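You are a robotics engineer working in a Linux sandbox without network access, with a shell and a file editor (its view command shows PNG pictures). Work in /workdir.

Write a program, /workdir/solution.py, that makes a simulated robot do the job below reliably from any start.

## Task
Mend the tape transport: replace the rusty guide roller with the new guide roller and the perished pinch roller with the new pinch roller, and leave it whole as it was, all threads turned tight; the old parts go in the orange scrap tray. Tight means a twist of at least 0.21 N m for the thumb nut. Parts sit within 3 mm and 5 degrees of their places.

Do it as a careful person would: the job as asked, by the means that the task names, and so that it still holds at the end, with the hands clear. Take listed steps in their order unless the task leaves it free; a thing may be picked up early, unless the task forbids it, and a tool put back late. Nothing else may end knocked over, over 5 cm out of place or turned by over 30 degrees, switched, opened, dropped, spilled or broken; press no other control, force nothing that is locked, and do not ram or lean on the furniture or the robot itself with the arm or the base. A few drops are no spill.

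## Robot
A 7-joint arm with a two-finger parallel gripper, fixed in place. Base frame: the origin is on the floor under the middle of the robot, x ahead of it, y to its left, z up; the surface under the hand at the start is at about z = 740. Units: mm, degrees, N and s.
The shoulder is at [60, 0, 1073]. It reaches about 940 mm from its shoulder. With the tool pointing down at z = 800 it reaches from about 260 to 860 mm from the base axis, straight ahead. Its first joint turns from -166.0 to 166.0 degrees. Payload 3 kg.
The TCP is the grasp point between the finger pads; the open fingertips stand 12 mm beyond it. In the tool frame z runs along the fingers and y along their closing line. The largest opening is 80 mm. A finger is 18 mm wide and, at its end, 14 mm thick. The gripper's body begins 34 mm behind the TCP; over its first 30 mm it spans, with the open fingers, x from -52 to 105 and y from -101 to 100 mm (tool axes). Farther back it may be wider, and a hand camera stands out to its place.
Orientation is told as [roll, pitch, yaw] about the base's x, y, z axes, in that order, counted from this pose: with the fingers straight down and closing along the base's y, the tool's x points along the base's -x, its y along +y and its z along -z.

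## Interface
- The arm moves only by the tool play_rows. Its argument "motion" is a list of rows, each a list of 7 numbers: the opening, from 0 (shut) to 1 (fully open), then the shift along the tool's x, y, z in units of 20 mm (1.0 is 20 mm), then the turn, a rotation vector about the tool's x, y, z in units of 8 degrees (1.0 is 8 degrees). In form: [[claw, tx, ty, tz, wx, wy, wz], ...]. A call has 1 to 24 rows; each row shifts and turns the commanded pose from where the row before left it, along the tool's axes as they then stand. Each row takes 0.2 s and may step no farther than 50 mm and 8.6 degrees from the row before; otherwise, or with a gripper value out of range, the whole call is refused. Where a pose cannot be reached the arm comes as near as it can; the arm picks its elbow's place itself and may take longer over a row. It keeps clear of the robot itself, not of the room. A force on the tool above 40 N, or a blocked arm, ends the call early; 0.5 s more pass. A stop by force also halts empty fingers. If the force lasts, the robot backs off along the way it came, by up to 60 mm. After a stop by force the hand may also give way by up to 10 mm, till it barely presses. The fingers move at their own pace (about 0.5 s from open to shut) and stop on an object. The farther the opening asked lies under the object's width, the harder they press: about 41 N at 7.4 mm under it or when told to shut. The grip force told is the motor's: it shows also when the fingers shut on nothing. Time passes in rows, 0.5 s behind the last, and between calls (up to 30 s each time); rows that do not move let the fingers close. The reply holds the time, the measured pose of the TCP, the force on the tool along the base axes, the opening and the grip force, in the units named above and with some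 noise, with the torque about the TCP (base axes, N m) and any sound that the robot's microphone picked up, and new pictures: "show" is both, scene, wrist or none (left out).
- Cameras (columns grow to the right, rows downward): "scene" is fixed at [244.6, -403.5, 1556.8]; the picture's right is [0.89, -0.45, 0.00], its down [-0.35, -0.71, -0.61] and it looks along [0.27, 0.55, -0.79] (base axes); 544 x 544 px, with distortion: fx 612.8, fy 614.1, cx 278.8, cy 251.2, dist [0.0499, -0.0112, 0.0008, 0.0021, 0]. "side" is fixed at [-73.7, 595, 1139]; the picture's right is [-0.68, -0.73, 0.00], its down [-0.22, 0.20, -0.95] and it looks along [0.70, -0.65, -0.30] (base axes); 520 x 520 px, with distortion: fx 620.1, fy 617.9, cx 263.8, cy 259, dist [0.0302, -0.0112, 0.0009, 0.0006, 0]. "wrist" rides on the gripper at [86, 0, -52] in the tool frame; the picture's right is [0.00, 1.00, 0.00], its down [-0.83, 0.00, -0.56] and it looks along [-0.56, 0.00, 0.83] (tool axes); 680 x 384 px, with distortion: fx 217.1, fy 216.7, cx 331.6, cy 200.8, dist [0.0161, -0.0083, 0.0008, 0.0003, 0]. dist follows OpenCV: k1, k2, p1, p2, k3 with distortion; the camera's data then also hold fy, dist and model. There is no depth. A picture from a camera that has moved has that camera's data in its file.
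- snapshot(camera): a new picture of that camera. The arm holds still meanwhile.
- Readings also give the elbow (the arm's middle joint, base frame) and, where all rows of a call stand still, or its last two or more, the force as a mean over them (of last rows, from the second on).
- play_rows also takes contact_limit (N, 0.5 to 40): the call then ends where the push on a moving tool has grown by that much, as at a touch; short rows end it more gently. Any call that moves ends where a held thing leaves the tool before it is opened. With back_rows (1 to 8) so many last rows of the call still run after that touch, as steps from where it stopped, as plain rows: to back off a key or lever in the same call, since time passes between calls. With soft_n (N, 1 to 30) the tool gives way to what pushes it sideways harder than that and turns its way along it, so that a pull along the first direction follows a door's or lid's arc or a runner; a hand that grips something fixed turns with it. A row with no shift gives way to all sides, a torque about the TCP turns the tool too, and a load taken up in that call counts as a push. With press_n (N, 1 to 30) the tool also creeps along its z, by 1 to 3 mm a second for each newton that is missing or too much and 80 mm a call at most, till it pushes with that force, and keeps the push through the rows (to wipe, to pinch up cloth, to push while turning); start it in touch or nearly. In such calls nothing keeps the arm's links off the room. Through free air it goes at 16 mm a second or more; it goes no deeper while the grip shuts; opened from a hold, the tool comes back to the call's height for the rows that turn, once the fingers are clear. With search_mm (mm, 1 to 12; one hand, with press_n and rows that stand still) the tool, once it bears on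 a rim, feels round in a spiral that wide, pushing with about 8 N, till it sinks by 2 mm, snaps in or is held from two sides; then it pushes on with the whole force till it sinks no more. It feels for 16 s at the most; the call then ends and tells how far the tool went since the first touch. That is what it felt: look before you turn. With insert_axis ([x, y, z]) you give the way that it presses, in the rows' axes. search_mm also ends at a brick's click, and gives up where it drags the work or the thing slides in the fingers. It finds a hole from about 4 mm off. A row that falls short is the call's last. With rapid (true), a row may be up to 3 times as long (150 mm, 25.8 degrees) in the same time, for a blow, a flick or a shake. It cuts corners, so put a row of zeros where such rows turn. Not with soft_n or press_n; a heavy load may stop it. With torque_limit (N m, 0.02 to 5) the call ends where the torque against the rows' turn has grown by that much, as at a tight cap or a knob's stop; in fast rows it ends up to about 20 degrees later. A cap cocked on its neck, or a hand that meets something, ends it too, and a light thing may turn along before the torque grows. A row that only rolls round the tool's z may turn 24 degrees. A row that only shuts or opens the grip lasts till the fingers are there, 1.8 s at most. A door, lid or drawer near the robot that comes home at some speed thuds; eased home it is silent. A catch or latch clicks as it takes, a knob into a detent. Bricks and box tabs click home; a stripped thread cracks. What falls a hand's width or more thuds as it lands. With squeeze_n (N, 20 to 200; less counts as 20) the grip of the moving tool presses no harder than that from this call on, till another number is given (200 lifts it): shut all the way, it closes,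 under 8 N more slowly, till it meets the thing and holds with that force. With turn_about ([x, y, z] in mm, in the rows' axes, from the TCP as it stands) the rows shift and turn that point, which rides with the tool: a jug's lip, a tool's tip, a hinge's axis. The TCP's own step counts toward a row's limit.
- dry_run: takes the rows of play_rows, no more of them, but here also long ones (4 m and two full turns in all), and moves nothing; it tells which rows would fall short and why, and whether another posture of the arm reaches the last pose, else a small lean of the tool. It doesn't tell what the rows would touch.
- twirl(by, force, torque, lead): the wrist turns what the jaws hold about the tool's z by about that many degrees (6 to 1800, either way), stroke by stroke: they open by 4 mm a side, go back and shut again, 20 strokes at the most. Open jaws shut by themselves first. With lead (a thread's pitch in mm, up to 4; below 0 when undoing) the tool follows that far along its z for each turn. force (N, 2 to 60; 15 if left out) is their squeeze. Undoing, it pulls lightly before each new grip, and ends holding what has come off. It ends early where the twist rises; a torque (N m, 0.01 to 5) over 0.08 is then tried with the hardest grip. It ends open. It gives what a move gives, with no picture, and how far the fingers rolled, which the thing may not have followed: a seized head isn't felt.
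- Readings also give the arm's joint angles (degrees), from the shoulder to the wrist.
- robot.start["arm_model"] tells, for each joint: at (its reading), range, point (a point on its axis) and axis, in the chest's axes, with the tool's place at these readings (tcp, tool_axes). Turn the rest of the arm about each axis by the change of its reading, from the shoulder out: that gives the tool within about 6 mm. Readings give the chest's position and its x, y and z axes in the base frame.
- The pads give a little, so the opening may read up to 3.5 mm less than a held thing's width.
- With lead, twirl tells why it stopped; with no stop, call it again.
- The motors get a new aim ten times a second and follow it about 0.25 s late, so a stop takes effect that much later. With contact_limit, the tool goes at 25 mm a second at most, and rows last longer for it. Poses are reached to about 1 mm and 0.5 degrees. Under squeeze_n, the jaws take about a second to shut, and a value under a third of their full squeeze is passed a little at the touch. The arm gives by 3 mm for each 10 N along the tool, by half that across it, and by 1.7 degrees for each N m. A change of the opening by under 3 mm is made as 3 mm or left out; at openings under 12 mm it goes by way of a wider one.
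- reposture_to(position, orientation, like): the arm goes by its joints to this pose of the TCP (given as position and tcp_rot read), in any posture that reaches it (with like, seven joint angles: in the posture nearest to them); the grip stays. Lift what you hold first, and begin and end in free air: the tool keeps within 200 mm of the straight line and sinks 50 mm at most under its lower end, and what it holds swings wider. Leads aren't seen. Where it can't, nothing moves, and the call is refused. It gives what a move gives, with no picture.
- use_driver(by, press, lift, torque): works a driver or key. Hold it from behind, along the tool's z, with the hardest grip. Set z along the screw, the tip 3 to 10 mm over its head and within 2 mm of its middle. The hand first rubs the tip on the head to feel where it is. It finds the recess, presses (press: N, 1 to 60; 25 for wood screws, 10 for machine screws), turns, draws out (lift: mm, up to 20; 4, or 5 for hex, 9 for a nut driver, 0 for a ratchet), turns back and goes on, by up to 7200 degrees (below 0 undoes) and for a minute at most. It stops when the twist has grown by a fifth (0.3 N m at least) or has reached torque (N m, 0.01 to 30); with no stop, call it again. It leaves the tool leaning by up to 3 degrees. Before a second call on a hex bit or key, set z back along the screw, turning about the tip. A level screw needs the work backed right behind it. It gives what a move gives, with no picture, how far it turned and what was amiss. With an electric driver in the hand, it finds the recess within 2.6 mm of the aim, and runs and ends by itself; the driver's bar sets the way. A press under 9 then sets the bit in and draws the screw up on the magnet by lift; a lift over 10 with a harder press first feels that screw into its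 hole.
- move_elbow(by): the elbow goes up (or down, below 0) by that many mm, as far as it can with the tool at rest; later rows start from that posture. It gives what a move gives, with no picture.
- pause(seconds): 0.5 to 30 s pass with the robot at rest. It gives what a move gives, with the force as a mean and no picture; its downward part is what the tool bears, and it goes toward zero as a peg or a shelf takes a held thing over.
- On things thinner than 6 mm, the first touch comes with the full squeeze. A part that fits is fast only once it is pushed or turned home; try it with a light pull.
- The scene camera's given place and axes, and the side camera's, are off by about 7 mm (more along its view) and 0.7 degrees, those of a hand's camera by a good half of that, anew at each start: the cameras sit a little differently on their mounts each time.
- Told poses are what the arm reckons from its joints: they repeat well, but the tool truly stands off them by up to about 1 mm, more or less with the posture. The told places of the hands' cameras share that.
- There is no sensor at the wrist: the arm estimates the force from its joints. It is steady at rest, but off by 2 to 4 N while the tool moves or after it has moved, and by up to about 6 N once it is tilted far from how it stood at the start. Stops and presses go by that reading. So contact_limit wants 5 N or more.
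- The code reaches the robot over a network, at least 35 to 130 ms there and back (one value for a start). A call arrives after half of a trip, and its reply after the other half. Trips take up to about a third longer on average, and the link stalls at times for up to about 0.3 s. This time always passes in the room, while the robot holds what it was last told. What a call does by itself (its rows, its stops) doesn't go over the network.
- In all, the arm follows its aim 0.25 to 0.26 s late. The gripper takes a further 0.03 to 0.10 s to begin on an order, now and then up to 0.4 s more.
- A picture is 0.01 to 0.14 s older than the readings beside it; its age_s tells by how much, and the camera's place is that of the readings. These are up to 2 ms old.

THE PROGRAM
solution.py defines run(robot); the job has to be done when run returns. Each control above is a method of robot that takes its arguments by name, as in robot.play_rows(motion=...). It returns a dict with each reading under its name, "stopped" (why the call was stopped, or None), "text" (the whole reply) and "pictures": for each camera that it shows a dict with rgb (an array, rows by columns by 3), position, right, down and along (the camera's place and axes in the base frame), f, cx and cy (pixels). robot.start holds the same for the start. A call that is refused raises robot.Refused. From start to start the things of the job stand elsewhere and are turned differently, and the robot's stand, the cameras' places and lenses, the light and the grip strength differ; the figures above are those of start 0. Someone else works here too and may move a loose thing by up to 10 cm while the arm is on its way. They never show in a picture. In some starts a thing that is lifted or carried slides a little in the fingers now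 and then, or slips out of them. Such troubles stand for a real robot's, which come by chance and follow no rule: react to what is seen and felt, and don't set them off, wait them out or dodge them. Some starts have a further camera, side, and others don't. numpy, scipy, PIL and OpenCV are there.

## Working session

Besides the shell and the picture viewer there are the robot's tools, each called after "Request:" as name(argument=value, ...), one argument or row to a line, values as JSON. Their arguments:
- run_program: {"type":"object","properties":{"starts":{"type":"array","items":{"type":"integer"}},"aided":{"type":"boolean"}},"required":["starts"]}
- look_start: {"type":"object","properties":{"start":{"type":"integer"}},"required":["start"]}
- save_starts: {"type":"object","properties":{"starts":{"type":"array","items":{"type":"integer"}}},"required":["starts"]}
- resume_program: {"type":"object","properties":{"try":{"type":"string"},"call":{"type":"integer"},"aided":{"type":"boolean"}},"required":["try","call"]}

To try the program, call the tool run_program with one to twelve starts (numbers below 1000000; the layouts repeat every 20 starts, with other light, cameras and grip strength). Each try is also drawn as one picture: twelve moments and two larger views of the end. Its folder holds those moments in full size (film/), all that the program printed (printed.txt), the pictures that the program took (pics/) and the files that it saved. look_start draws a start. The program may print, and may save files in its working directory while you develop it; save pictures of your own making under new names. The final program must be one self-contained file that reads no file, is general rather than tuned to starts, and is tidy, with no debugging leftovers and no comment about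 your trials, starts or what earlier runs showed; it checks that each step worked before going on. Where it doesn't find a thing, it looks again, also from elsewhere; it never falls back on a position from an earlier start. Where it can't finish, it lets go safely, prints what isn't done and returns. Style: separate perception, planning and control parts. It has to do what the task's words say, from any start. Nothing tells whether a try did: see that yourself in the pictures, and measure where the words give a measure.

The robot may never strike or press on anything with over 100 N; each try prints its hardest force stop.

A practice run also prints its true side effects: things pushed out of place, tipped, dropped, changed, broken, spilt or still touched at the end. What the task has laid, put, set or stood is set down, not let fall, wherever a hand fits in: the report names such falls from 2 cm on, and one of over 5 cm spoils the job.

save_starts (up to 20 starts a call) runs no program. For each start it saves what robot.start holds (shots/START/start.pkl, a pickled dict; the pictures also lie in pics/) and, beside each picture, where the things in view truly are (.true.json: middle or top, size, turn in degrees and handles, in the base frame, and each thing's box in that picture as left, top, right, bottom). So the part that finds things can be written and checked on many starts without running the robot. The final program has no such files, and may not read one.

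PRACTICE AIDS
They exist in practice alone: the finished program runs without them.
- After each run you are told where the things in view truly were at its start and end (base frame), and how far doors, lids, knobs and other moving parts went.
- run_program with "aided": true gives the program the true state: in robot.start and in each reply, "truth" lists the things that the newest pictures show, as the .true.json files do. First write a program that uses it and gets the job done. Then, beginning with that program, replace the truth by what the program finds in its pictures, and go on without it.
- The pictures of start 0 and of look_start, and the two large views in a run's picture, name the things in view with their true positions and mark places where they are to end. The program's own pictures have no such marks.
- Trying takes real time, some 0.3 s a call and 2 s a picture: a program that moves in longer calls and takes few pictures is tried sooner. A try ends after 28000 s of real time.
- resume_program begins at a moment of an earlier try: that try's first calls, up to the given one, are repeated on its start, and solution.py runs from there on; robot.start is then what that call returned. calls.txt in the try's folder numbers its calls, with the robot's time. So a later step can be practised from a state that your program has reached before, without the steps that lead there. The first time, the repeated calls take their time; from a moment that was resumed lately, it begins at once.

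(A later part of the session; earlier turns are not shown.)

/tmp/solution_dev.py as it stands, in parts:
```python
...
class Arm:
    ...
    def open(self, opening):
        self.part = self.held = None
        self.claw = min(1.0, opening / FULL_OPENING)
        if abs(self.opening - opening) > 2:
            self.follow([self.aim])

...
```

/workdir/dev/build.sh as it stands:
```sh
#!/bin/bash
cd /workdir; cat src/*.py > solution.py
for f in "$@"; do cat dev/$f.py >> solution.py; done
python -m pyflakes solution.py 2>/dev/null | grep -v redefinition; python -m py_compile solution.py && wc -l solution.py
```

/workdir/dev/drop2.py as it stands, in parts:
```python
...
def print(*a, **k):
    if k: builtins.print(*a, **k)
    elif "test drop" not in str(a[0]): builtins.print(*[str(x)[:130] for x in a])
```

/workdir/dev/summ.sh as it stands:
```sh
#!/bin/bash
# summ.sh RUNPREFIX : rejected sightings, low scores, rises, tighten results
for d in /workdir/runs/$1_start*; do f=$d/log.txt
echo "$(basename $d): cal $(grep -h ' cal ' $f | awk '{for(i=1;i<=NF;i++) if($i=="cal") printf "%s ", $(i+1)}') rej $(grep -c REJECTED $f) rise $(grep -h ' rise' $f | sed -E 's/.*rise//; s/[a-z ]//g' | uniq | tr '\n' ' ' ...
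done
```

Request:
run_program(
  starts=[3006,3020,3021,3022,3023,3024,3025,3027,3031,3032,3034,3038],
  aided=true,
)

```text
start 3006: the program ran to its end; ended at 578 s after 325 calls; force stops 0; side effects: none; picture: runs/054_start3006/film.png
truly, at the start (base frame, mm): guide roller middle [152.0, 662.0, 761.0], turned 39.0 degrees; pinch roller middle [220.0, 608.0, 761.0], turned 64.0 degrees; roller bridge middle [354.0, 496.0, 803.0], turned -45.0 degrees; thumb nut middle [354.0, 496.0, 814.0], turned -45.0 degrees; rusty guide roller middle [322.0, 528.0, 786.0], turned -45.0 degrees; perished pinch roller middle [387.0, 463.0, 786.0], turned -45.0 degrees; orange scrap tray top [575.0, 310.0, 744.0], turned -64.0 degrees; tape transport plate middle [378.0, 520.0, 777.0], turned -45.0 degrees; roller board middle [225.0, 651.0, 750.0], turned -46.0 degrees
truly, at the end (base frame, mm): guide roller middle [321.0, 527.0, 786.0], turned 39.0 degrees; pinch roller middle [387.0, 462.0, 786.0], turned 64.0 degrees; roller bridge middle [354.0, 494.0, 803.0], turned -44.0 degrees; thumb nut middle [354.0, 494.0, 814.0], turned 144.0 degrees; rusty guide roller middle [560.0, 342.0, 756.0], turned -65.0 degrees; perished pinch roller middle [584.0, 293.0, 756.0], turned -65.0 degrees; orange scrap tray top [575.0, 310.0, 744.0], turned -64.0 degrees; scrap tray middle [575.0, 310.0, 755.0], turned -64.0 degrees; red patch lead middle [787.0, 314.0, 743.0]; blue patch lead middle [837.0, 265.0, 743.0]; red patch plug middle [855.0, 410.0, 747.0], turned -45.0 degrees; tape transport plate middle [378.0, 519.0, 777.0], turned -45.0 degrees; red patch plug middle [883.0, 381.0, 747.0], turned -45.0 degrees; blue patch plug middle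 [904.0, 360.0, 747.0], turned -45.0 degrees; order board middle [712.0, 286.0, 579.0], turned -45.0 degrees; blue patch plug middle [933.0, 332.0, 747.0], turned -45.0 degrees
The tape transport is mended.
calls 325 time 577.5 cpu 110 MB 279

start 3020: the program ran to its end; ended at 589 s after 330 calls; force stops 0; side effects: none; picture: runs/054_start3020/film.png
truly, at the start (base frame, mm): guide roller middle [509.0, 327.0, 761.0], turned 131.0 degrees; pinch roller middle [535.0, 250.0, 761.0], turned -90.0 degrees; roller bridge middle [501.0, 50.0, 803.0], turned -90.0 degrees; thumb nut middle [501.0, 50.0, 814.0], turned -90.0 degrees; rusty guide roller middle [501.0, 96.0, 786.0], turned -90.0 degrees; perished pinch roller middle [501.0, 4.0, 786.0], turned -90.0 degrees; orange scrap tray top [528.0, -192.0, 744.0], turned -87.0 degrees; scrap tray middle [528.0, -192.0, 755.0], turned -87.0 degrees; tape transport plate middle [535.0, 50.0, 777.0], turned -90.0 degrees
truly, at the end (base frame, mm): guide roller middle [500.0, 95.0, 786.0], turned 131.0 degrees; pinch roller middle [500.0, 4.0, 786.0], turned -130.0 degrees; roller bridge middle [500.0, 50.0, 803.0], turned -90.0 degrees; thumb nut middle [500.0, 50.0, 814.0], turned 105.0 degrees; rusty guide roller middle [525.0, -157.0, 756.0], turned -90.0 degrees; perished pinch roller middle [528.0, -205.0, 756.0], turned -95.0 degrees; orange scrap tray top [528.0, -192.0, 744.0], turned -87.0 degrees; scrap tray middle [528.0, -192.0, 755.0], turned -87.0 degrees; red patch lead middle [679.0, -385.0, 743.0]; tape transport plate middle [534.0, 50.0, 777.0], turned -90.0 degrees; blue patch lead middle [679.0, -455.0, 743.0]; red patch plug middle [794.0, -365.0, 747.0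], turned -90.0 degrees; red patch plug middle [794.0, -405.0, 747.0], turned -90.0 degrees; tape transport leaflet middle [815.0, 50.0, 873.0], turned -90.0 degrees; blue patch plug middle [794.0, -435.0, 747.0], turned -90.0 degrees; blue patch plug middle [794.0, -475.0, 747.0], turned -90.0 degrees
The tape transport is mended.
calls 330 time 589.3 cpu 117 MB 280

start 3021: the program ran to its end; ended at 581 s after 319 calls; force stops 0; side effects: none; picture: runs/054_start3021/film.png
truly, at the start (base frame, mm): guide roller middle [213.0, 524.0, 761.0], turned 84.0 degrees; pinch roller middle [305.0, 470.0, 761.0], turned -84.0 degrees; roller bridge middle [425.0, 354.0, 803.0], turned -45.0 degrees; thumb nut middle [425.0, 354.0, 814.0], turned -45.0 degrees; rusty guide roller middle [392.0, 387.0, 786.0], turned -45.0 degrees; perished pinch roller middle [457.0, 322.0, 786.0], turned -45.0 degrees; orange scrap tray top [626.0, 208.0, 744.0], turned -63.0 degrees; tape transport plate middle [449.0, 378.0, 777.0], turned -45.0 degrees; scrap tray middle [626.0, 208.0, 755.0], turned -63.0 degrees
truly, at the end (base frame, mm): guide roller middle [391.0, 386.0, 786.0], turned 95.0 degrees; pinch roller middle [457.0, 321.0, 786.0], turned -35.0 degrees; roller bridge middle [424.0, 353.0, 803.0], turned -45.0 degrees; thumb nut middle [424.0, 353.0, 814.0], turned 89.0 degrees; rusty guide roller middle [610.0, 239.0, 756.0], turned -75.0 degrees; perished pinch roller middle [632.0, 197.0, 756.0], turned -50.0 degrees; orange scrap tray top [626.0, 208.0, 744.0], turned -63.0 degrees; scrap tray middle [626.0, 208.0, 755.0], turned -63.0 degrees; red patch lead middle [858.0, 172.0, 743.0]; tape transport plate middle [448.0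, 377.0, 777.0], turned -45.0 degrees; pole board middle [736.0, 183.0, 653.0], turned -45.0 degrees; blue patch lead middle [908.0, 123.0, 743.0]; red patch plug middle [926.0, 268.0, 747.0], turned -45.0 degrees; red patch plug middle [954.0, 240.0, 747.0], turned -45.0 degrees; tape transport leaflet middle [647.0, 576.0, 873.0], turned -45.0 degrees; blue patch plug middle [975.0, 218.0, 747.0], turned -45.0 degrees
The tape transport is mended.
calls 319 time 580.6 cpu 133 MB 280

start 3022: the program ran to its end; ended at 560 s after 326 calls; force stops 0; side effects: none; picture: runs/054_start3022/film.png
truly, at the start (base frame, mm): guide roller middle [513.0, 262.0, 761.0], turned 150.0 degrees; pinch roller middle [501.0, 156.0, 758.0], turned -127.0 degrees; roller bridge middle [501.0, 0.0, 803.0], turned -90.0 degrees; thumb nut middle [501.0, 0.0, 814.0], turned -90.0 degrees; rusty guide roller middle [501.0, 46.0, 786.0], turned -90.0 degrees; perished pinch roller middle [501.0, -46.0, 786.0], turned -90.0 degrees; orange scrap tray top [533.0, -254.0, 744.0], turned -93.0 degrees; scrap tray middle [533.0, -254.0, 755.0], turned -93.0 degrees; tape transport plate middle [535.0, 0.0, 777.0], turned -90.0 degrees; red patch lead middle [679.0, -435.0, 743.0]
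truly, at the end (base frame, mm): guide roller middle [499.0, 45.0, 786.0], turned 150.0 degrees; pinch roller middle [499.0, -47.0, 786.0], turned -112.0 degrees; roller bridge middle [499.0, -1.0, 803.0], turned -90.0 degrees; thumb nut middle [499.0, -1.0, 814.0], turned 171.0 degrees; rusty guide roller middle [534.0, -219.0, 756.0], turned -83.0 degrees; perished pinch roller middle [532.0, -267.0, 756.0], turned -94.0 degrees; orange scrap tray top [533.0, -254.0, 744.0], turned -93.0 degrees; scrap tray middle [533.0, -254.0, 755.0], turned -93.0 degrees; red patch lead middle [679.0, -435.0, 743.0]; tape transport plate middle [533.0, -1.0, 777.0], turned -90.0 degrees; blue patch lead middle [679.0, -505.0, 743.0]; red patch plug middle [794.0, -415.0, 747.0], turned -90.0 degrees; red patch plug middle [794.0, -455.0, 747.0], turned -90.0 degrees; blue patch plug middle [794.0, -485.0, 747.0], turned -90.0 degrees; tape transport leaflet middle [815.0, 0.0, 873.0], turned -90.0 degrees; blue patch plug middle [794.0, -525.0, 747.0], turned -90.0 degrees
The tape transport is mended.
calls 326 time 559.7 cpu 99 MB 281

start 3023: the program ran to its end; ended at 559 s after 320 calls; force stops 0; side effects: none; picture: runs/054_start3023/film.png
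truly, at the start (base frame, mm): guide roller middle [485.0, 214.0, 761.0], turned -90.0 degrees; pinch roller middle [469.0, 108.0, 759.0], turned -150.0 degrees; roller bridge middle [451.0, -50.0, 803.0], turned -90.0 degrees; thumb nut middle [451.0, -50.0, 814.0], turned -90.0 degrees; rusty guide roller middle [451.0, -4.0, 786.0], turned -90.0 degrees; perished pinch roller middle [451.0, -96.0, 786.0], turned -90.0 degrees; orange scrap tray top [471.0, -276.0, 744.0], turned -98.0 degrees; roller board middle [475.0, 180.0, 750.0], turned -90.0 degrees; tape transport plate middle [485.0, -50.0, 777.0], turned -90.0 degrees
truly, at the end (base frame, mm): guide roller middle [450.0, -5.0, 786.0], turned -89.0 degrees; pinch roller middle [450.0, -97.0, 786.0], turned -135.0 degrees; roller bridge middle [450.0, -51.0, 803.0], turned -90.0 degrees; thumb nut middle [450.0, -51.0, 814.0], turned 103.0 degrees; rusty guide roller middle [475.0, -246.0, 756.0], turned -90.0 degrees; perished pinch roller middle [468.0, -293.0, 756.0], turned -110.0 degrees; orange scrap tray top [471.0, -276.0, 744.0], turned -98.0 degrees; scrap tray middle [471.0, -276.0, 755.0], turned -98.0 degrees; tape transport plate middle [484.0, -51.0, 777.0], turned -90.0 degrees; red patch lead middle [629.0, -485.0, 743.0]; blue patch lead middle [629.0, -555.0, 743.0]; red patch plug middle [744.0, -465.0, 747.0], turned -90.0 degrees; tape transport leaflet middle [765.0, -50.0, 873.0], turned -90.0 degrees; red patch plug middle [744.0, -505.0, 747.0], turned -90.0 degrees; blue patch plug middle [744.0, -535.0, 747.0], turned -90.0 degrees; blue patch plug middle [744.0, -575.0, 747.0], turned -90.0 degrees
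The tape transport is mended.
calls 320 time 559.3 cpu 99 MB 280

start 3024: the program ran to its end; ended at 559 s after 327 calls; force stops 0; side effects: none; picture: runs/054_start3024/film.png
truly, at the start (base frame, mm): guide roller middle [199.0, 542.0, 758.0], turned -95.0 degrees; pinch roller middle [163.0, 664.0, 756.0], turned -145.0 degrees; roller bridge middle [354.0, 425.0, 803.0], turned -45.0 degrees; thumb nut middle [354.0, 425.0, 814.0], turned -45.0 degrees; rusty guide roller middle [322.0, 457.0, 786.0], turned -45.0 degrees; perished pinch roller middle [387.0, 392.0, 786.0], turned -45.0 degrees; orange scrap tray top [539.0, 286.0, 744.0], turned -68.0 degrees; roller board middle [216.0, 607.0, 750.0], turned -41.0 degrees; tape transport plate middle [378.0, 449.0, 777.0], turned -45.0 degrees
truly, at the end (base frame, mm): guide roller middle [321.0, 455.0, 786.0], turned -147.0 degrees; pinch roller middle [387.0, 391.0, 786.0], turned -133.0 degrees; roller bridge middle [354.0, 423.0, 803.0], turned -45.0 degrees; thumb nut middle [354.0, 423.0, 814.0], turned 141.0 degrees; rusty guide roller middle [525.0, 319.0, 756.0], turned -80.0 degrees; perished pinch roller middle [545.0, 270.0, 756.0], turned -74.0 degrees; orange scrap tray top [539.0, 286.0, 744.0], turned -68.0 degrees; scrap tray middle [539.0, 286.0, 755.0], turned -68.0 degrees; tape transport plate middle [378.0, 447.0, 777.0], turned -45.0 degrees; red patch lead middle [788.0, 243.0, 743.0]; blue patch lead middle [837.0, 194.0, 743.0]; red patch plug middle [855.0, 339.0, 747.0], turned -45.0 degrees; tape transport leaflet middle [576.0, 647.0, 873.0], turned -45.0 degrees; red patch plug middle [883.0, 310.0, 747.0], turned -45.0 degrees; blue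 patch plug middle [904.0, 289.0, 747.0], turned -45.0 degrees; blue patch plug middle [933.0, 261.0, 747.0], turned -45.0 degrees
The tape transport is mended.
calls 327 time 558.9 cpu 119 MB 281

start 3025: the program ran to its end; ended at 588 s after 317 calls; force stops 0; side effects: none; picture: runs/054_start3025/film.png
truly, at the start (base frame, mm): guide roller middle [475.0, 259.0, 761.0], turned -61.0 degrees; pinch roller middle [462.0, 349.0, 758.0], turned 117.0 degrees; roller bridge middle [501.0, 50.0, 803.0], turned -90.0 degrees; thumb nut middle [501.0, 50.0, 814.0], turned -90.0 degrees; rusty guide roller middle [501.0, 96.0, 786.0], turned -90.0 degrees; perished pinch roller middle [501.0, 4.0, 786.0], turned -90.0 degrees; orange scrap tray top [523.0, -206.0, 744.0], turned -105.0 degrees; roller board middle [521.0, 309.0, 750.0], turned -91.0 degrees; tape transport plate middle [535.0, 50.0, 777.0], turned -90.0 degrees
truly, at the end (base frame, mm): guide roller middle [499.0, 95.0, 786.0], turned -82.0 degrees; pinch roller middle [500.0, 3.0, 786.0], turned 81.0 degrees; roller bridge middle [499.0, 49.0, 803.0], turned -90.0 degrees; thumb nut middle [499.0, 49.0, 814.0], turned 102.0 degrees; rusty guide roller middle [533.0, -171.0, 756.0], turned -104.0 degrees; perished pinch roller middle [522.0, -217.0, 756.0], turned 70.0 degrees; orange scrap tray top [523.0, -206.0, 744.0], turned -105.0 degrees; scrap tray middle [523.0, -206.0, 755.0], turned -105.0 degrees; red patch lead middle [679.0, -385.0, 743.0]; tape transport plate middle [533.0, 49.0, 777.0], turned -90.0 degrees; blue patch lead middle [679.0, -455.0, 743.0]; red patch plug middle [794.0, -365.0, 747.0], turned -90.0 degrees; red patch plug middle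 [794.0, -405.0, 747.0], turned -90.0 degrees; blue patch plug middle [794.0, -435.0, 747.0], turned -90.0 degrees; tape transport leaflet middle [815.0, 50.0, 873.0], turned -90.0 degrees; blue patch plug middle [794.0, -475.0, 747.0], turned -90.0 degrees
The tape transport is mended.
calls 317 time 587.8 cpu 149 MB 281

start 3027: the program ran to its end; ended at 580 s after 332 calls; force stops 0; side effects: none; picture: runs/054_start3027/film.png
truly, at the start (base frame, mm): guide roller middle [177.0, 551.0, 758.0], turned 90.0 degrees; pinch roller middle [227.0, 497.0, 757.0], turned 38.0 degrees; roller bridge middle [390.0, 390.0, 803.0], turned -45.0 degrees; thumb nut middle [390.0, 390.0, 814.0], turned -45.0 degrees; rusty guide roller middle [357.0, 422.0, 786.0], turned -45.0 degrees; perished pinch roller middle [422.0, 357.0, 786.0], turned -45.0 degrees; orange scrap tray top [620.0, 211.0, 744.0], turned -49.0 degrees; roller board middle [247.0, 563.0, 750.0], turned -46.0 degrees
truly, at the end (base frame, mm): guide roller middle [357.0, 421.0, 786.0], turned 42.0 degrees; pinch roller middle [422.0, 357.0, 786.0], turned -1.0 degrees; roller bridge middle [390.0, 389.0, 803.0], turned -45.0 degrees; thumb nut middle [389.0, 389.0, 814.0], turned 130.0 degrees; rusty guide roller middle [597.0, 238.0, 756.0], turned -50.0 degrees; perished pinch roller middle [629.0, 203.0, 756.0], turned -45.0 degrees; orange scrap tray top [621.0, 211.0, 744.0], turned -49.0 degrees; scrap tray middle [621.0, 211.0, 755.0], turned -49.0 degrees; red patch lead middle [823.0, 208.0, 743.0]; pole board middle [701.0, 218.0, 653.0], turned -45.0 degrees; blue patch lead middle [872.0, 158.0, 743.0]; red patch plug middle [890.0, 303.0, 747.0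], turned -45.0 degrees; tape transport plate middle [413.0, 413.0, 777.0], turned -45.0 degrees; red patch plug middle [919.0, 275.0, 747.0], turned -45.0 degrees; blue patch plug middle [940.0, 254.0, 747.0], turned -45.0 degrees; blue patch plug middle [968.0, 226.0, 747.0], turned -45.0 degrees
The tape transport is mended.
calls 332 time 579.5 cpu 107 MB 279

start 3031: the program ran to its end; ended at 570 s after 320 calls; force stops 0; side effects: none; picture: runs/054_start3031/film.png
truly, at the start (base frame, mm): guide roller middle [472.0, 334.0, 761.0], turned -86.0 degrees; pinch roller middle [529.0, 303.0, 761.0], turned -89.0 degrees; roller bridge middle [501.0, 100.0, 803.0], turned -90.0 degrees; thumb nut middle [501.0, 100.0, 814.0], turned -90.0 degrees; rusty guide roller middle [501.0, 146.0, 786.0], turned -90.0 degrees; perished pinch roller middle [501.0, 54.0, 786.0], turned -90.0 degrees; orange scrap tray top [542.0, -159.0, 744.0], turned -100.0 degrees; scrap tray middle [542.0, -159.0, 755.0], turned -100.0 degrees; red patch lead middle [679.0, -335.0, 743.0]; blue patch lead middle [679.0, -405.0, 743.0]
truly, at the end (base frame, mm): guide roller middle [500.0, 145.0, 786.0], turned -106.0 degrees; pinch roller middle [501.0, 54.0, 786.0], turned -119.0 degrees; roller bridge middle [500.0, 99.0, 803.0], turned -89.0 degrees; thumb nut middle [500.0, 99.0, 814.0], turned 108.0 degrees; rusty guide roller middle [548.0, -123.0, 756.0], turned -105.0 degrees; perished pinch roller middle [540.0, -172.0, 756.0], turned -110.0 degrees; orange scrap tray top [542.0, -159.0, 744.0], turned -100.0 degrees; scrap tray middle [542.0, -159.0, 755.0], turned -100.0 degrees; red patch lead middle [679.0, -335.0, 743.0]; pole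 board middle [600.0, -242.0, 653.0], turned -90.0 degrees; tape transport plate middle [534.0, 100.0, 777.0], turned -90.0 degrees; blue patch lead middle [679.0, -405.0, 743.0]; red patch plug middle [794.0, -315.0, 747.0], turned -90.0 degrees; red patch plug middle [794.0, -355.0, 747.0], turned -90.0 degrees; blue patch plug middle [794.0, -385.0, 747.0], turned -90.0 degrees; tape transport leaflet middle [815.0, 100.0, 873.0], turned -90.0 degrees
The tape transport is mended.
calls 320 time 569.5 cpu 98 MB 280

start 3032: the program ran to its end; ended at 597 s after 343 calls; force stops 0; side effects: none; picture: runs/054_start3032/film.png
truly, at the start (base frame, mm): guide roller middle [221.0, 542.0, 761.0], turned 50.0 degrees; pinch roller middle [313.0, 464.0, 758.0], turned -15.0 degrees; roller bridge middle [425.0, 354.0, 803.0], turned -45.0 degrees; thumb nut middle [425.0, 354.0, 814.0], turned -45.0 degrees; rusty guide roller middle [392.0, 387.0, 786.0], turned -45.0 degrees; perished pinch roller middle [457.0, 322.0, 786.0], turned -45.0 degrees; orange scrap tray top [632.0, 209.0, 744.0], turned -35.0 degrees; tape transport plate middle [449.0, 378.0, 777.0], turned -45.0 degrees; scrap tray middle [632.0, 209.0, 755.0], turned -35.0 degrees
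truly, at the end (base frame, mm): guide roller middle [391.0, 385.0, 786.0], turned 30.0 degrees; pinch roller middle [456.0, 320.0, 786.0], turned -8.0 degrees; roller bridge middle [424.0, 353.0, 803.0], turned -45.0 degrees; thumb nut middle [424.0, 352.0, 814.0], turned -89.0 degrees; rusty guide roller middle [603.0, 228.0, 756.0], turned -45.0 degrees; perished pinch roller middle [657.0, 190.0, 756.0], turned -75.0 degrees; orange scrap tray top [632.0, 209.0, 744.0], turned -35.0 degrees; scrap tray middle [632.0, 209.0, 755.0], turned -35.0 degrees; red patch lead middle [858.0, 172.0, 743.0]; blue patch lead middle [908.0, 123.0, 743.0]; tape transport plate middle [448.0, 377.0, 777.0], turned -45.0 degrees; red patch plug middle [926.0, 268.0, 747.0], turned -45.0 degrees; red patch plug middle [954.0, 240.0, 747.0], turned -45.0 degrees; blue patch plug middle [975.0, 218.0, 747.0], turned -45.0 degrees; blue patch plug middle [1003.0, 190.0, 747.0], turned -45.0 degrees; tape transport leaflet middle [647.0, 576.0, 873.0], turned -45.0 degrees
Trying again: the roller bridge left the fingers.
The tape transport is mended.
calls 343 time 596.9 cpu 121 MB 281

start 3034: the program ran to its end; ended at 551 s after 317 calls; force stops 0; side effects: none; picture: runs/054_start3034/film.png
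truly, at the start (base frame, mm): guide roller middle [633.0, 286.0, 761.0], turned 22.0 degrees; pinch roller middle [652.0, 225.0, 761.0], turned -93.0 degrees; roller bridge middle [651.0, 0.0, 803.0], turned -90.0 degrees; thumb nut middle [651.0, 0.0, 814.0], turned -90.0 degrees; rusty guide roller middle [651.0, 46.0, 786.0], turned -90.0 degrees; perished pinch roller middle [651.0, -46.0, 786.0], turned -90.0 degrees; orange scrap tray top [684.0, -279.0, 744.0], turned -98.0 degrees; tape transport plate middle [685.0, 0.0, 777.0], turned -90.0 degrees
truly, at the end (base frame, mm): guide roller middle [650.0, 45.0, 786.0], turned 23.0 degrees; pinch roller middle [650.0, -47.0, 786.0], turned -92.0 degrees; roller bridge middle [649.0, -1.0, 803.0], turned -90.0 degrees; thumb nut middle [650.0, -1.0, 814.0], turned 166.0 degrees; rusty guide roller middle [689.0, -244.0, 756.0], turned -91.0 degrees; perished pinch roller middle [680.0, -309.0, 756.0], turned 57.0 degrees; orange scrap tray top [684.0, -280.0, 744.0], turned -98.0 degrees; scrap tray middle [684.0, -280.0, 755.0], turned -98.0 degrees; red patch lead middle [829.0, -435.0, 743.0]; blue patch lead middle [829.0, -505.0, 743.0]; red patch plug middle [944.0, -415.0, 747.0], turned -90.0 degrees; tape transport plate middle [684.0, -1.0, 777.0], turned -90.0 degrees; red patch plug middle [944.0, -455.0, 747.0], turned -90.0 degrees; blue patch plug middle [944.0, -485.0, 747.0], turned -90.0 degrees; blue patch plug middle [944.0, -525.0, 747.0], turned -90.0 degrees; tape transport leaflet middle [965.0, 0.0, 873.0], turned -90.0 degrees
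The tape transport is mended.
calls 317 time 551.0 cpu 107 MB 268

start 3038: the program ran to its end; ended at 581 s after 342 calls; force stops 0; side effects: none; picture: runs/054_start3038/film.png
truly, at the start (base frame, mm): guide roller middle [242.0, 590.0, 761.0], turned 66.0 degrees; pinch roller middle [250.0, 479.0, 759.0], turned -37.0 degrees; roller bridge middle [425.0, 354.0, 803.0], turned -45.0 degrees; thumb nut middle [425.0, 354.0, 814.0], turned -45.0 degrees; rusty guide roller middle [392.0, 387.0, 786.0], turned -45.0 degrees; perished pinch roller middle [457.0, 322.0, 786.0], turned -45.0 degrees; orange scrap tray top [603.0, 208.0, 744.0], turned -25.0 degrees; scrap tray middle [603.0, 208.0, 755.0], turned -25.0 degrees
truly, at the end (base frame, mm): guide roller middle [391.0, 384.0, 786.0], turned 67.0 degrees; pinch roller middle [456.0, 319.0, 786.0], turned -86.0 degrees; roller bridge middle [424.0, 352.0, 803.0], turned -44.0 degrees; thumb nut middle [423.0, 352.0, 814.0], turned -92.0 degrees; rusty guide roller middle [571.0, 223.0, 756.0], turned -45.0 degrees; perished pinch roller middle [614.0, 202.0, 756.0], turned -90.0 degrees; orange scrap tray top [603.0, 209.0, 744.0], turned -25.0 degrees; scrap tray middle [603.0, 209.0, 755.0], turned -25.0 degrees; tape transport plate middle [447.0, 376.0, 777.0], turned -45.0 degrees; red patch lead middle [858.0, 173.0, 743.0]; blue patch lead middle [908.0, 123.0, 743.0]; red patch plug middle [925.0, 268.0, 747.0], turned -45.0 degrees; tape transport leaflet middle [647.0, 576.0, 873.0], turned -45.0 degrees; red patch plug middle [954.0, 240.0, 747.0], turned -45.0 degrees; blue patch plug middle [975.0, 219.0, 747.0], turned -45.0 degrees; blue patch plug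 middle [1003.0, 191.0, 747.0], turned -45.0 degrees
Trying again: the new pinch roller isn't where it was.
The tape transport is mended.
calls 342 time 580.7 cpu 126 MB 280
```

```bash
cd /workdir && dev/summ.sh 054 | sed -E 's/^054_start//' ; python - <<'E'
import re,glob,numpy as np
for f in sorted(glob.glob('/workdir/runs/05[34]_start*/log.txt')):
    t=open(f).read()
    if '== tighten' not in t: continue
    seg=t[t.rindex('== tighten'):]; seg=seg[:seg.index('tightened')]
    rows=[(float(a),float(b)) for a,b in re.findall(r'play 2 \[.*Tz (\S+) w (\S+)',seg)]
    off=np.mean([a for a,b in rows if b>33][-5:]); tw=np.array([a-off for a,b in rows if b<33])
    pair=(tw[1:]+tw[:-1])/2
    print(f.split('/')[-2][-4:],len(tw),'max %.2f pair %.2f mean %.2f'%(tw.max(),pair.max(),tw.mean()),end=' | ')
E
```

```text
3006: cal 0.68  rej 0 rise 40.0 1.1 40.4 0.5 22.2 0.1 13.7 5.3  tight  True -0.8, 
3020: cal 0.76  rej 0 rise 39.9 0.5 39.5 31.8 -0.0 21.8 -0.0 14.0 6.3  tight  True -0.8, 
3021: cal 0.77  rej 0 rise 40.7 1.0 40.1 1.1 22.0 -0.3 13.5 5.8  tight  True -0.7, 
3022: cal 0.70  rej 0 rise 39.2 -0.2 40.3 -0.4 22.2 -0.1 13.5 5.2  tight  True -0.7, 
3023: cal 0.75  rej 0 rise 39.9 -0.3 39.6 0.1 21.5 -0.9 14.1 5.4  tight  True -0.7, 
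3024: cal 0.75  rej 0 rise 39.8 0.4 41.0 0.5 22.0 -0.6 14.1 5.5  tight  True -0.7, 
3025: cal 0.77  rej 0 rise 39.9 0.6 40.1 32.0 0.1 21.1 -0.7 14.1 5.9  tight  True -0.5, 
3027: cal 0.79  rej 0 rise 40.7 1.1 39.9 0.3 22.1 -0.1 13.8 6.5 6.4  tight  True -0.7, 
3031: cal 0.74  rej 0 rise 39.9 0.2 39.8 0.2 22.6 -0.0 13.3 5.7  tight  True -0.8, 
3032: cal 0.67  rej 0 rise 40.2 -0.2 39.1 -0.6 22.4 -0.2 13.7 5.5  tight  True -0.8, 
3034: cal 0.74  rej 0 rise 39.1 0.4 40.6 0.4 22.3 -0.2 13.4 5.6  tight  True -0.7, 
3038: cal 0.69  rej 3 rise 39.8 0.2 40.3 0.3 22.4 -0.5 14.0 5.3  tight  True -0.7, 
3002 12 max 0.48 pair 0.48 mean 0.26 | 3003 12 max 0.51 pair 0.44 mean 0.25 | 3004 12 max 0.52 pair 0.49 mean 0.26 | 3005 12 max 0.60 pair 0.53 mean 0.24 | 3007 12 max 0.48 pair 0.39 mean 0.25 | 3008 12 max 0.45 pair 0.44 mean 0.23 | 3009 12 max 0.41 pair 0.40 mean 0.22 | 3010 12 max 0.58 pair 0.45 mean 0.23 | 3013 12 max 0.70 pair 0.62 mean 0.29 | 3016 12 max 0.63 pair 0.51 mean 0.25 | 3019 12 max 0.46 pair 0.45 mean 0.18 | 3006 12 max 0.54 pair 0.46 mean 0.19 | 3020 16 max 0.38 pair 0.32 mean 0.17 | 3021 12 max 0.35 pair 0.33 mean 0.14 | 3022 12 max 0.56 pair 0.51 mean 0.27 | 3023 12 max 0.53 pair 0.50 mean 0.23 | 3024 12 max 0.42 pair 0.36 mean 0.23 | 3025 12 max 0.47 pair 0.40 mean 0.23 | 3027 12 max 0.47 pair 0.44 mean 0.19 | 3031 12 max 0.48 pair 0.42 mean 0.23 | 3032 12 max 0.43 pair 0.41 mean 0.20 | 3034 12 max 0.50 pair 0.44 mean 0.28 | 3038 12 max 0.40 pair 0.32 mean 0.18 | 
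```

```bash
cd /workdir && dev/build.sh && grep -n -i -E "trial|debug|todo|open\(\"|pickle|truth|imwrite|print\(|earlier run|practice" solution.py; awk 'length>120' solution.py | wc -l; sed -n 1,100p src/30_models.py
```

```text
2157 solution.py
692:        def misses(trial):
695:                                   in zip(matches, poses_for(trial))])
2112:                print(f"Trying again: {error}.")
2154:        print("The tape transport is mended.")
2156:        print(f"Stopped: {error}. Not done: {'; '.join(step.words for step in waiting)}.")
0


# A material is a range of brightness, of red against green and of blue against green.
RED = ((2.8, 5.6), (0.68, 3.0), (-0.45, 0.35))
ORANGE = ((2.8, 5.6), (0.42, 1.6), (-1.9, -0.4))
BRASS = ((3.1, 5.6), (0.02, 0.47), (-1.4, -0.48))
WOOD = ((3.9, 5.6), (0.06, 0.40), (-0.65, -0.22))
BLACK = ((0.0, 4.25), (-0.13, 0.15), (-0.24, 0.15))
BROWN = ((3.1, 4.8), (0.08, 0.38), (-0.45, -0.10))
RUST = ((2.8, 4.8), (0.36, 0.74), (-0.65, -0.14))
STEEL = ((3.9, 5.7), (-0.10, 0.17), (-0.24, 0.12))

# The plate's frame lies in the middle of its top; y points from the rollers to the heads.
PLATE_HEIGHT, BOARD_HEIGHT, TRAY_FLOOR = 22.0, 9.0, 4.0
GUIDE_PIN, POST, PINCH_PIN, CAPSTAN = (-46.0, -34.0), (0.0, -34.0), (46.0, -34.0), (58.3, -9.7)
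PIN_TOP, STUD_TOP, PITCH = 46.0, 53.0, 1.0
LEDGES = (30.0, 36.0, 45.5)     # heights over the plate at which a fallen part may come to rest
NUT_RISE = 5.5      # how far above its seat the nut leaves its thread
TIGHT = 0.21        # the twist in N m from which it counts as tight
TABLE = 740.0


def plate_shape():
    block = Box([-75, 27.85, 0], [35, 61.05, 5.2], cue=DARKER)
    solids = [Box([-119, -74, -PLATE_HEIGHT], [119, 74, 0]), block]
    solids += [Box([x - 12, 31, 0], [x + 12, 57, 30]) for x in (-56, -20, 16)]
    solids += [Cylinder(8.5, 0, 37, at=POST), Cylinder(3, 37, STUD_TOP, at=POST),
               Cylinder(3.5, 0, 37, at=CAPSTAN), Cylinder(7, 0, 4, at=CAPSTAN)]
    for pin in (GUIDE_PIN, PINCH_PIN):
        solids += [Cylinder(6, 0, 12, at=pin), Cylinder(3, 12, PIN_TOP, at=pin)]
    marks = rectangle(np.array([0, 0, 0.35]), 238.5, 148.4, ANY, spacing=4.0, corner=8.0)
    for x, y, length in ((-46, -66, 29.8), (46, -66, 29.8), (80.2, 44, 39.8)):
        marks += rectangle(np.array([x, y, 0.5]), length, 8.9, DARKER, spacing=2.0)
    return Shape("plate", solids, marks, [block])


def tray_shape():
    walls = [Box([-65, y, 0], [65, y + 4, 30], ORANGE) for y in (-55, 51)]
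    walls += [Box([x, -55, 0], [x + 4, 55, 30], ORANGE) for x in (-65, 61)]
    return Shape("scrap tray", walls + [Box([-65, -55, 0], [65, 55, TRAY_FLOOR], ORANGE)],
                 outlined=[Box([-65, -55, 0], [65, 55, 30], cue=REDDER)])


def board_shape():
    """The board's outline doesn't tell which way round it lies, so pegs are allowed for both ways."""
    wood = Box([-65, -50, 0], [65, 50, BOARD_HEIGHT], WOOD, YELLOWER)
    pegs = [Cylinder(3, BOARD_HEIGHT, 21, at=(side * x, side * 10)) for side in (-1, 1) for x in (-34, 30)]
    return Shape("roller board", [wood] + pegs, outlined=[wood])


def bore(radius, half_height, x=0.0):
    return [hole(radius, np.array([x, 0, side * half_height]), side * UP) for side in (-1, 1)]


def guide_shape(name, flanges, waist):
    return Shape(name, [Cylinder(15.5, 9, 12, flanges), Cylinder(15.5, -12, -9, flanges),
                        Cylinder(12, -9, 9, waist, rims=False)], bore(3.2, 12))


def pinch_shape(name, material, cue):
    return Shape(name, [Cylinder(20, -10, 10, material, cue=cue),
                        Cylinder(9, -12, 12, BRASS, cue=YELLOWER)], bore(3.05, 12))


def nut_shape():
    return Shape("thumb nut", [Cylinder(13.8, -2.5, 7.5, BRASS), Cylinder(7, -7.5, -2.5, BRASS)], bore(3.05, 7.5))


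def bridge_shape():
    return Shape("roller bridge", [Box([-56, -9, -4], [56, 9, 4], RED, REDDER)],
                 [mark for x in (-46, 0, 46) for mark in bore(3.5, 4, x)])


@dataclass(frozen=True, eq=False)
class Part:
    """A part of the transport. Its frame lies in its middle, with z along its bore."""
    shape: Shape
    material: tuple
    width: float
    height: float
    grip_height: float      # how far above its middle the TCP takes it
    seat: np.ndarray        # its place in the plate's frame
    pin_top: float          # the height over the plate of the pin that it goes on
    round: bool = True
    reversible: bool = True

    @property
    def name(self):
        return self.shape.name


def upright(part, pose, up=UP):
    """The pose, named so that the part's z points upward if it looks the same either way up."""
    if part.reversible and pose[:3, 2] @ up < 0:
        return pose @ np.diag([1.0, -1.0, -1.0, 1.0])
    return pose


SUPPORTS = PLATE, TRAY, BOARD = plate_shape(), tray_shape(), board_shape()
LEAFLET = Shape("leaflet", [Box([-215, 180, -PLATE_HEIGHT], [215, 380, 250])])
```

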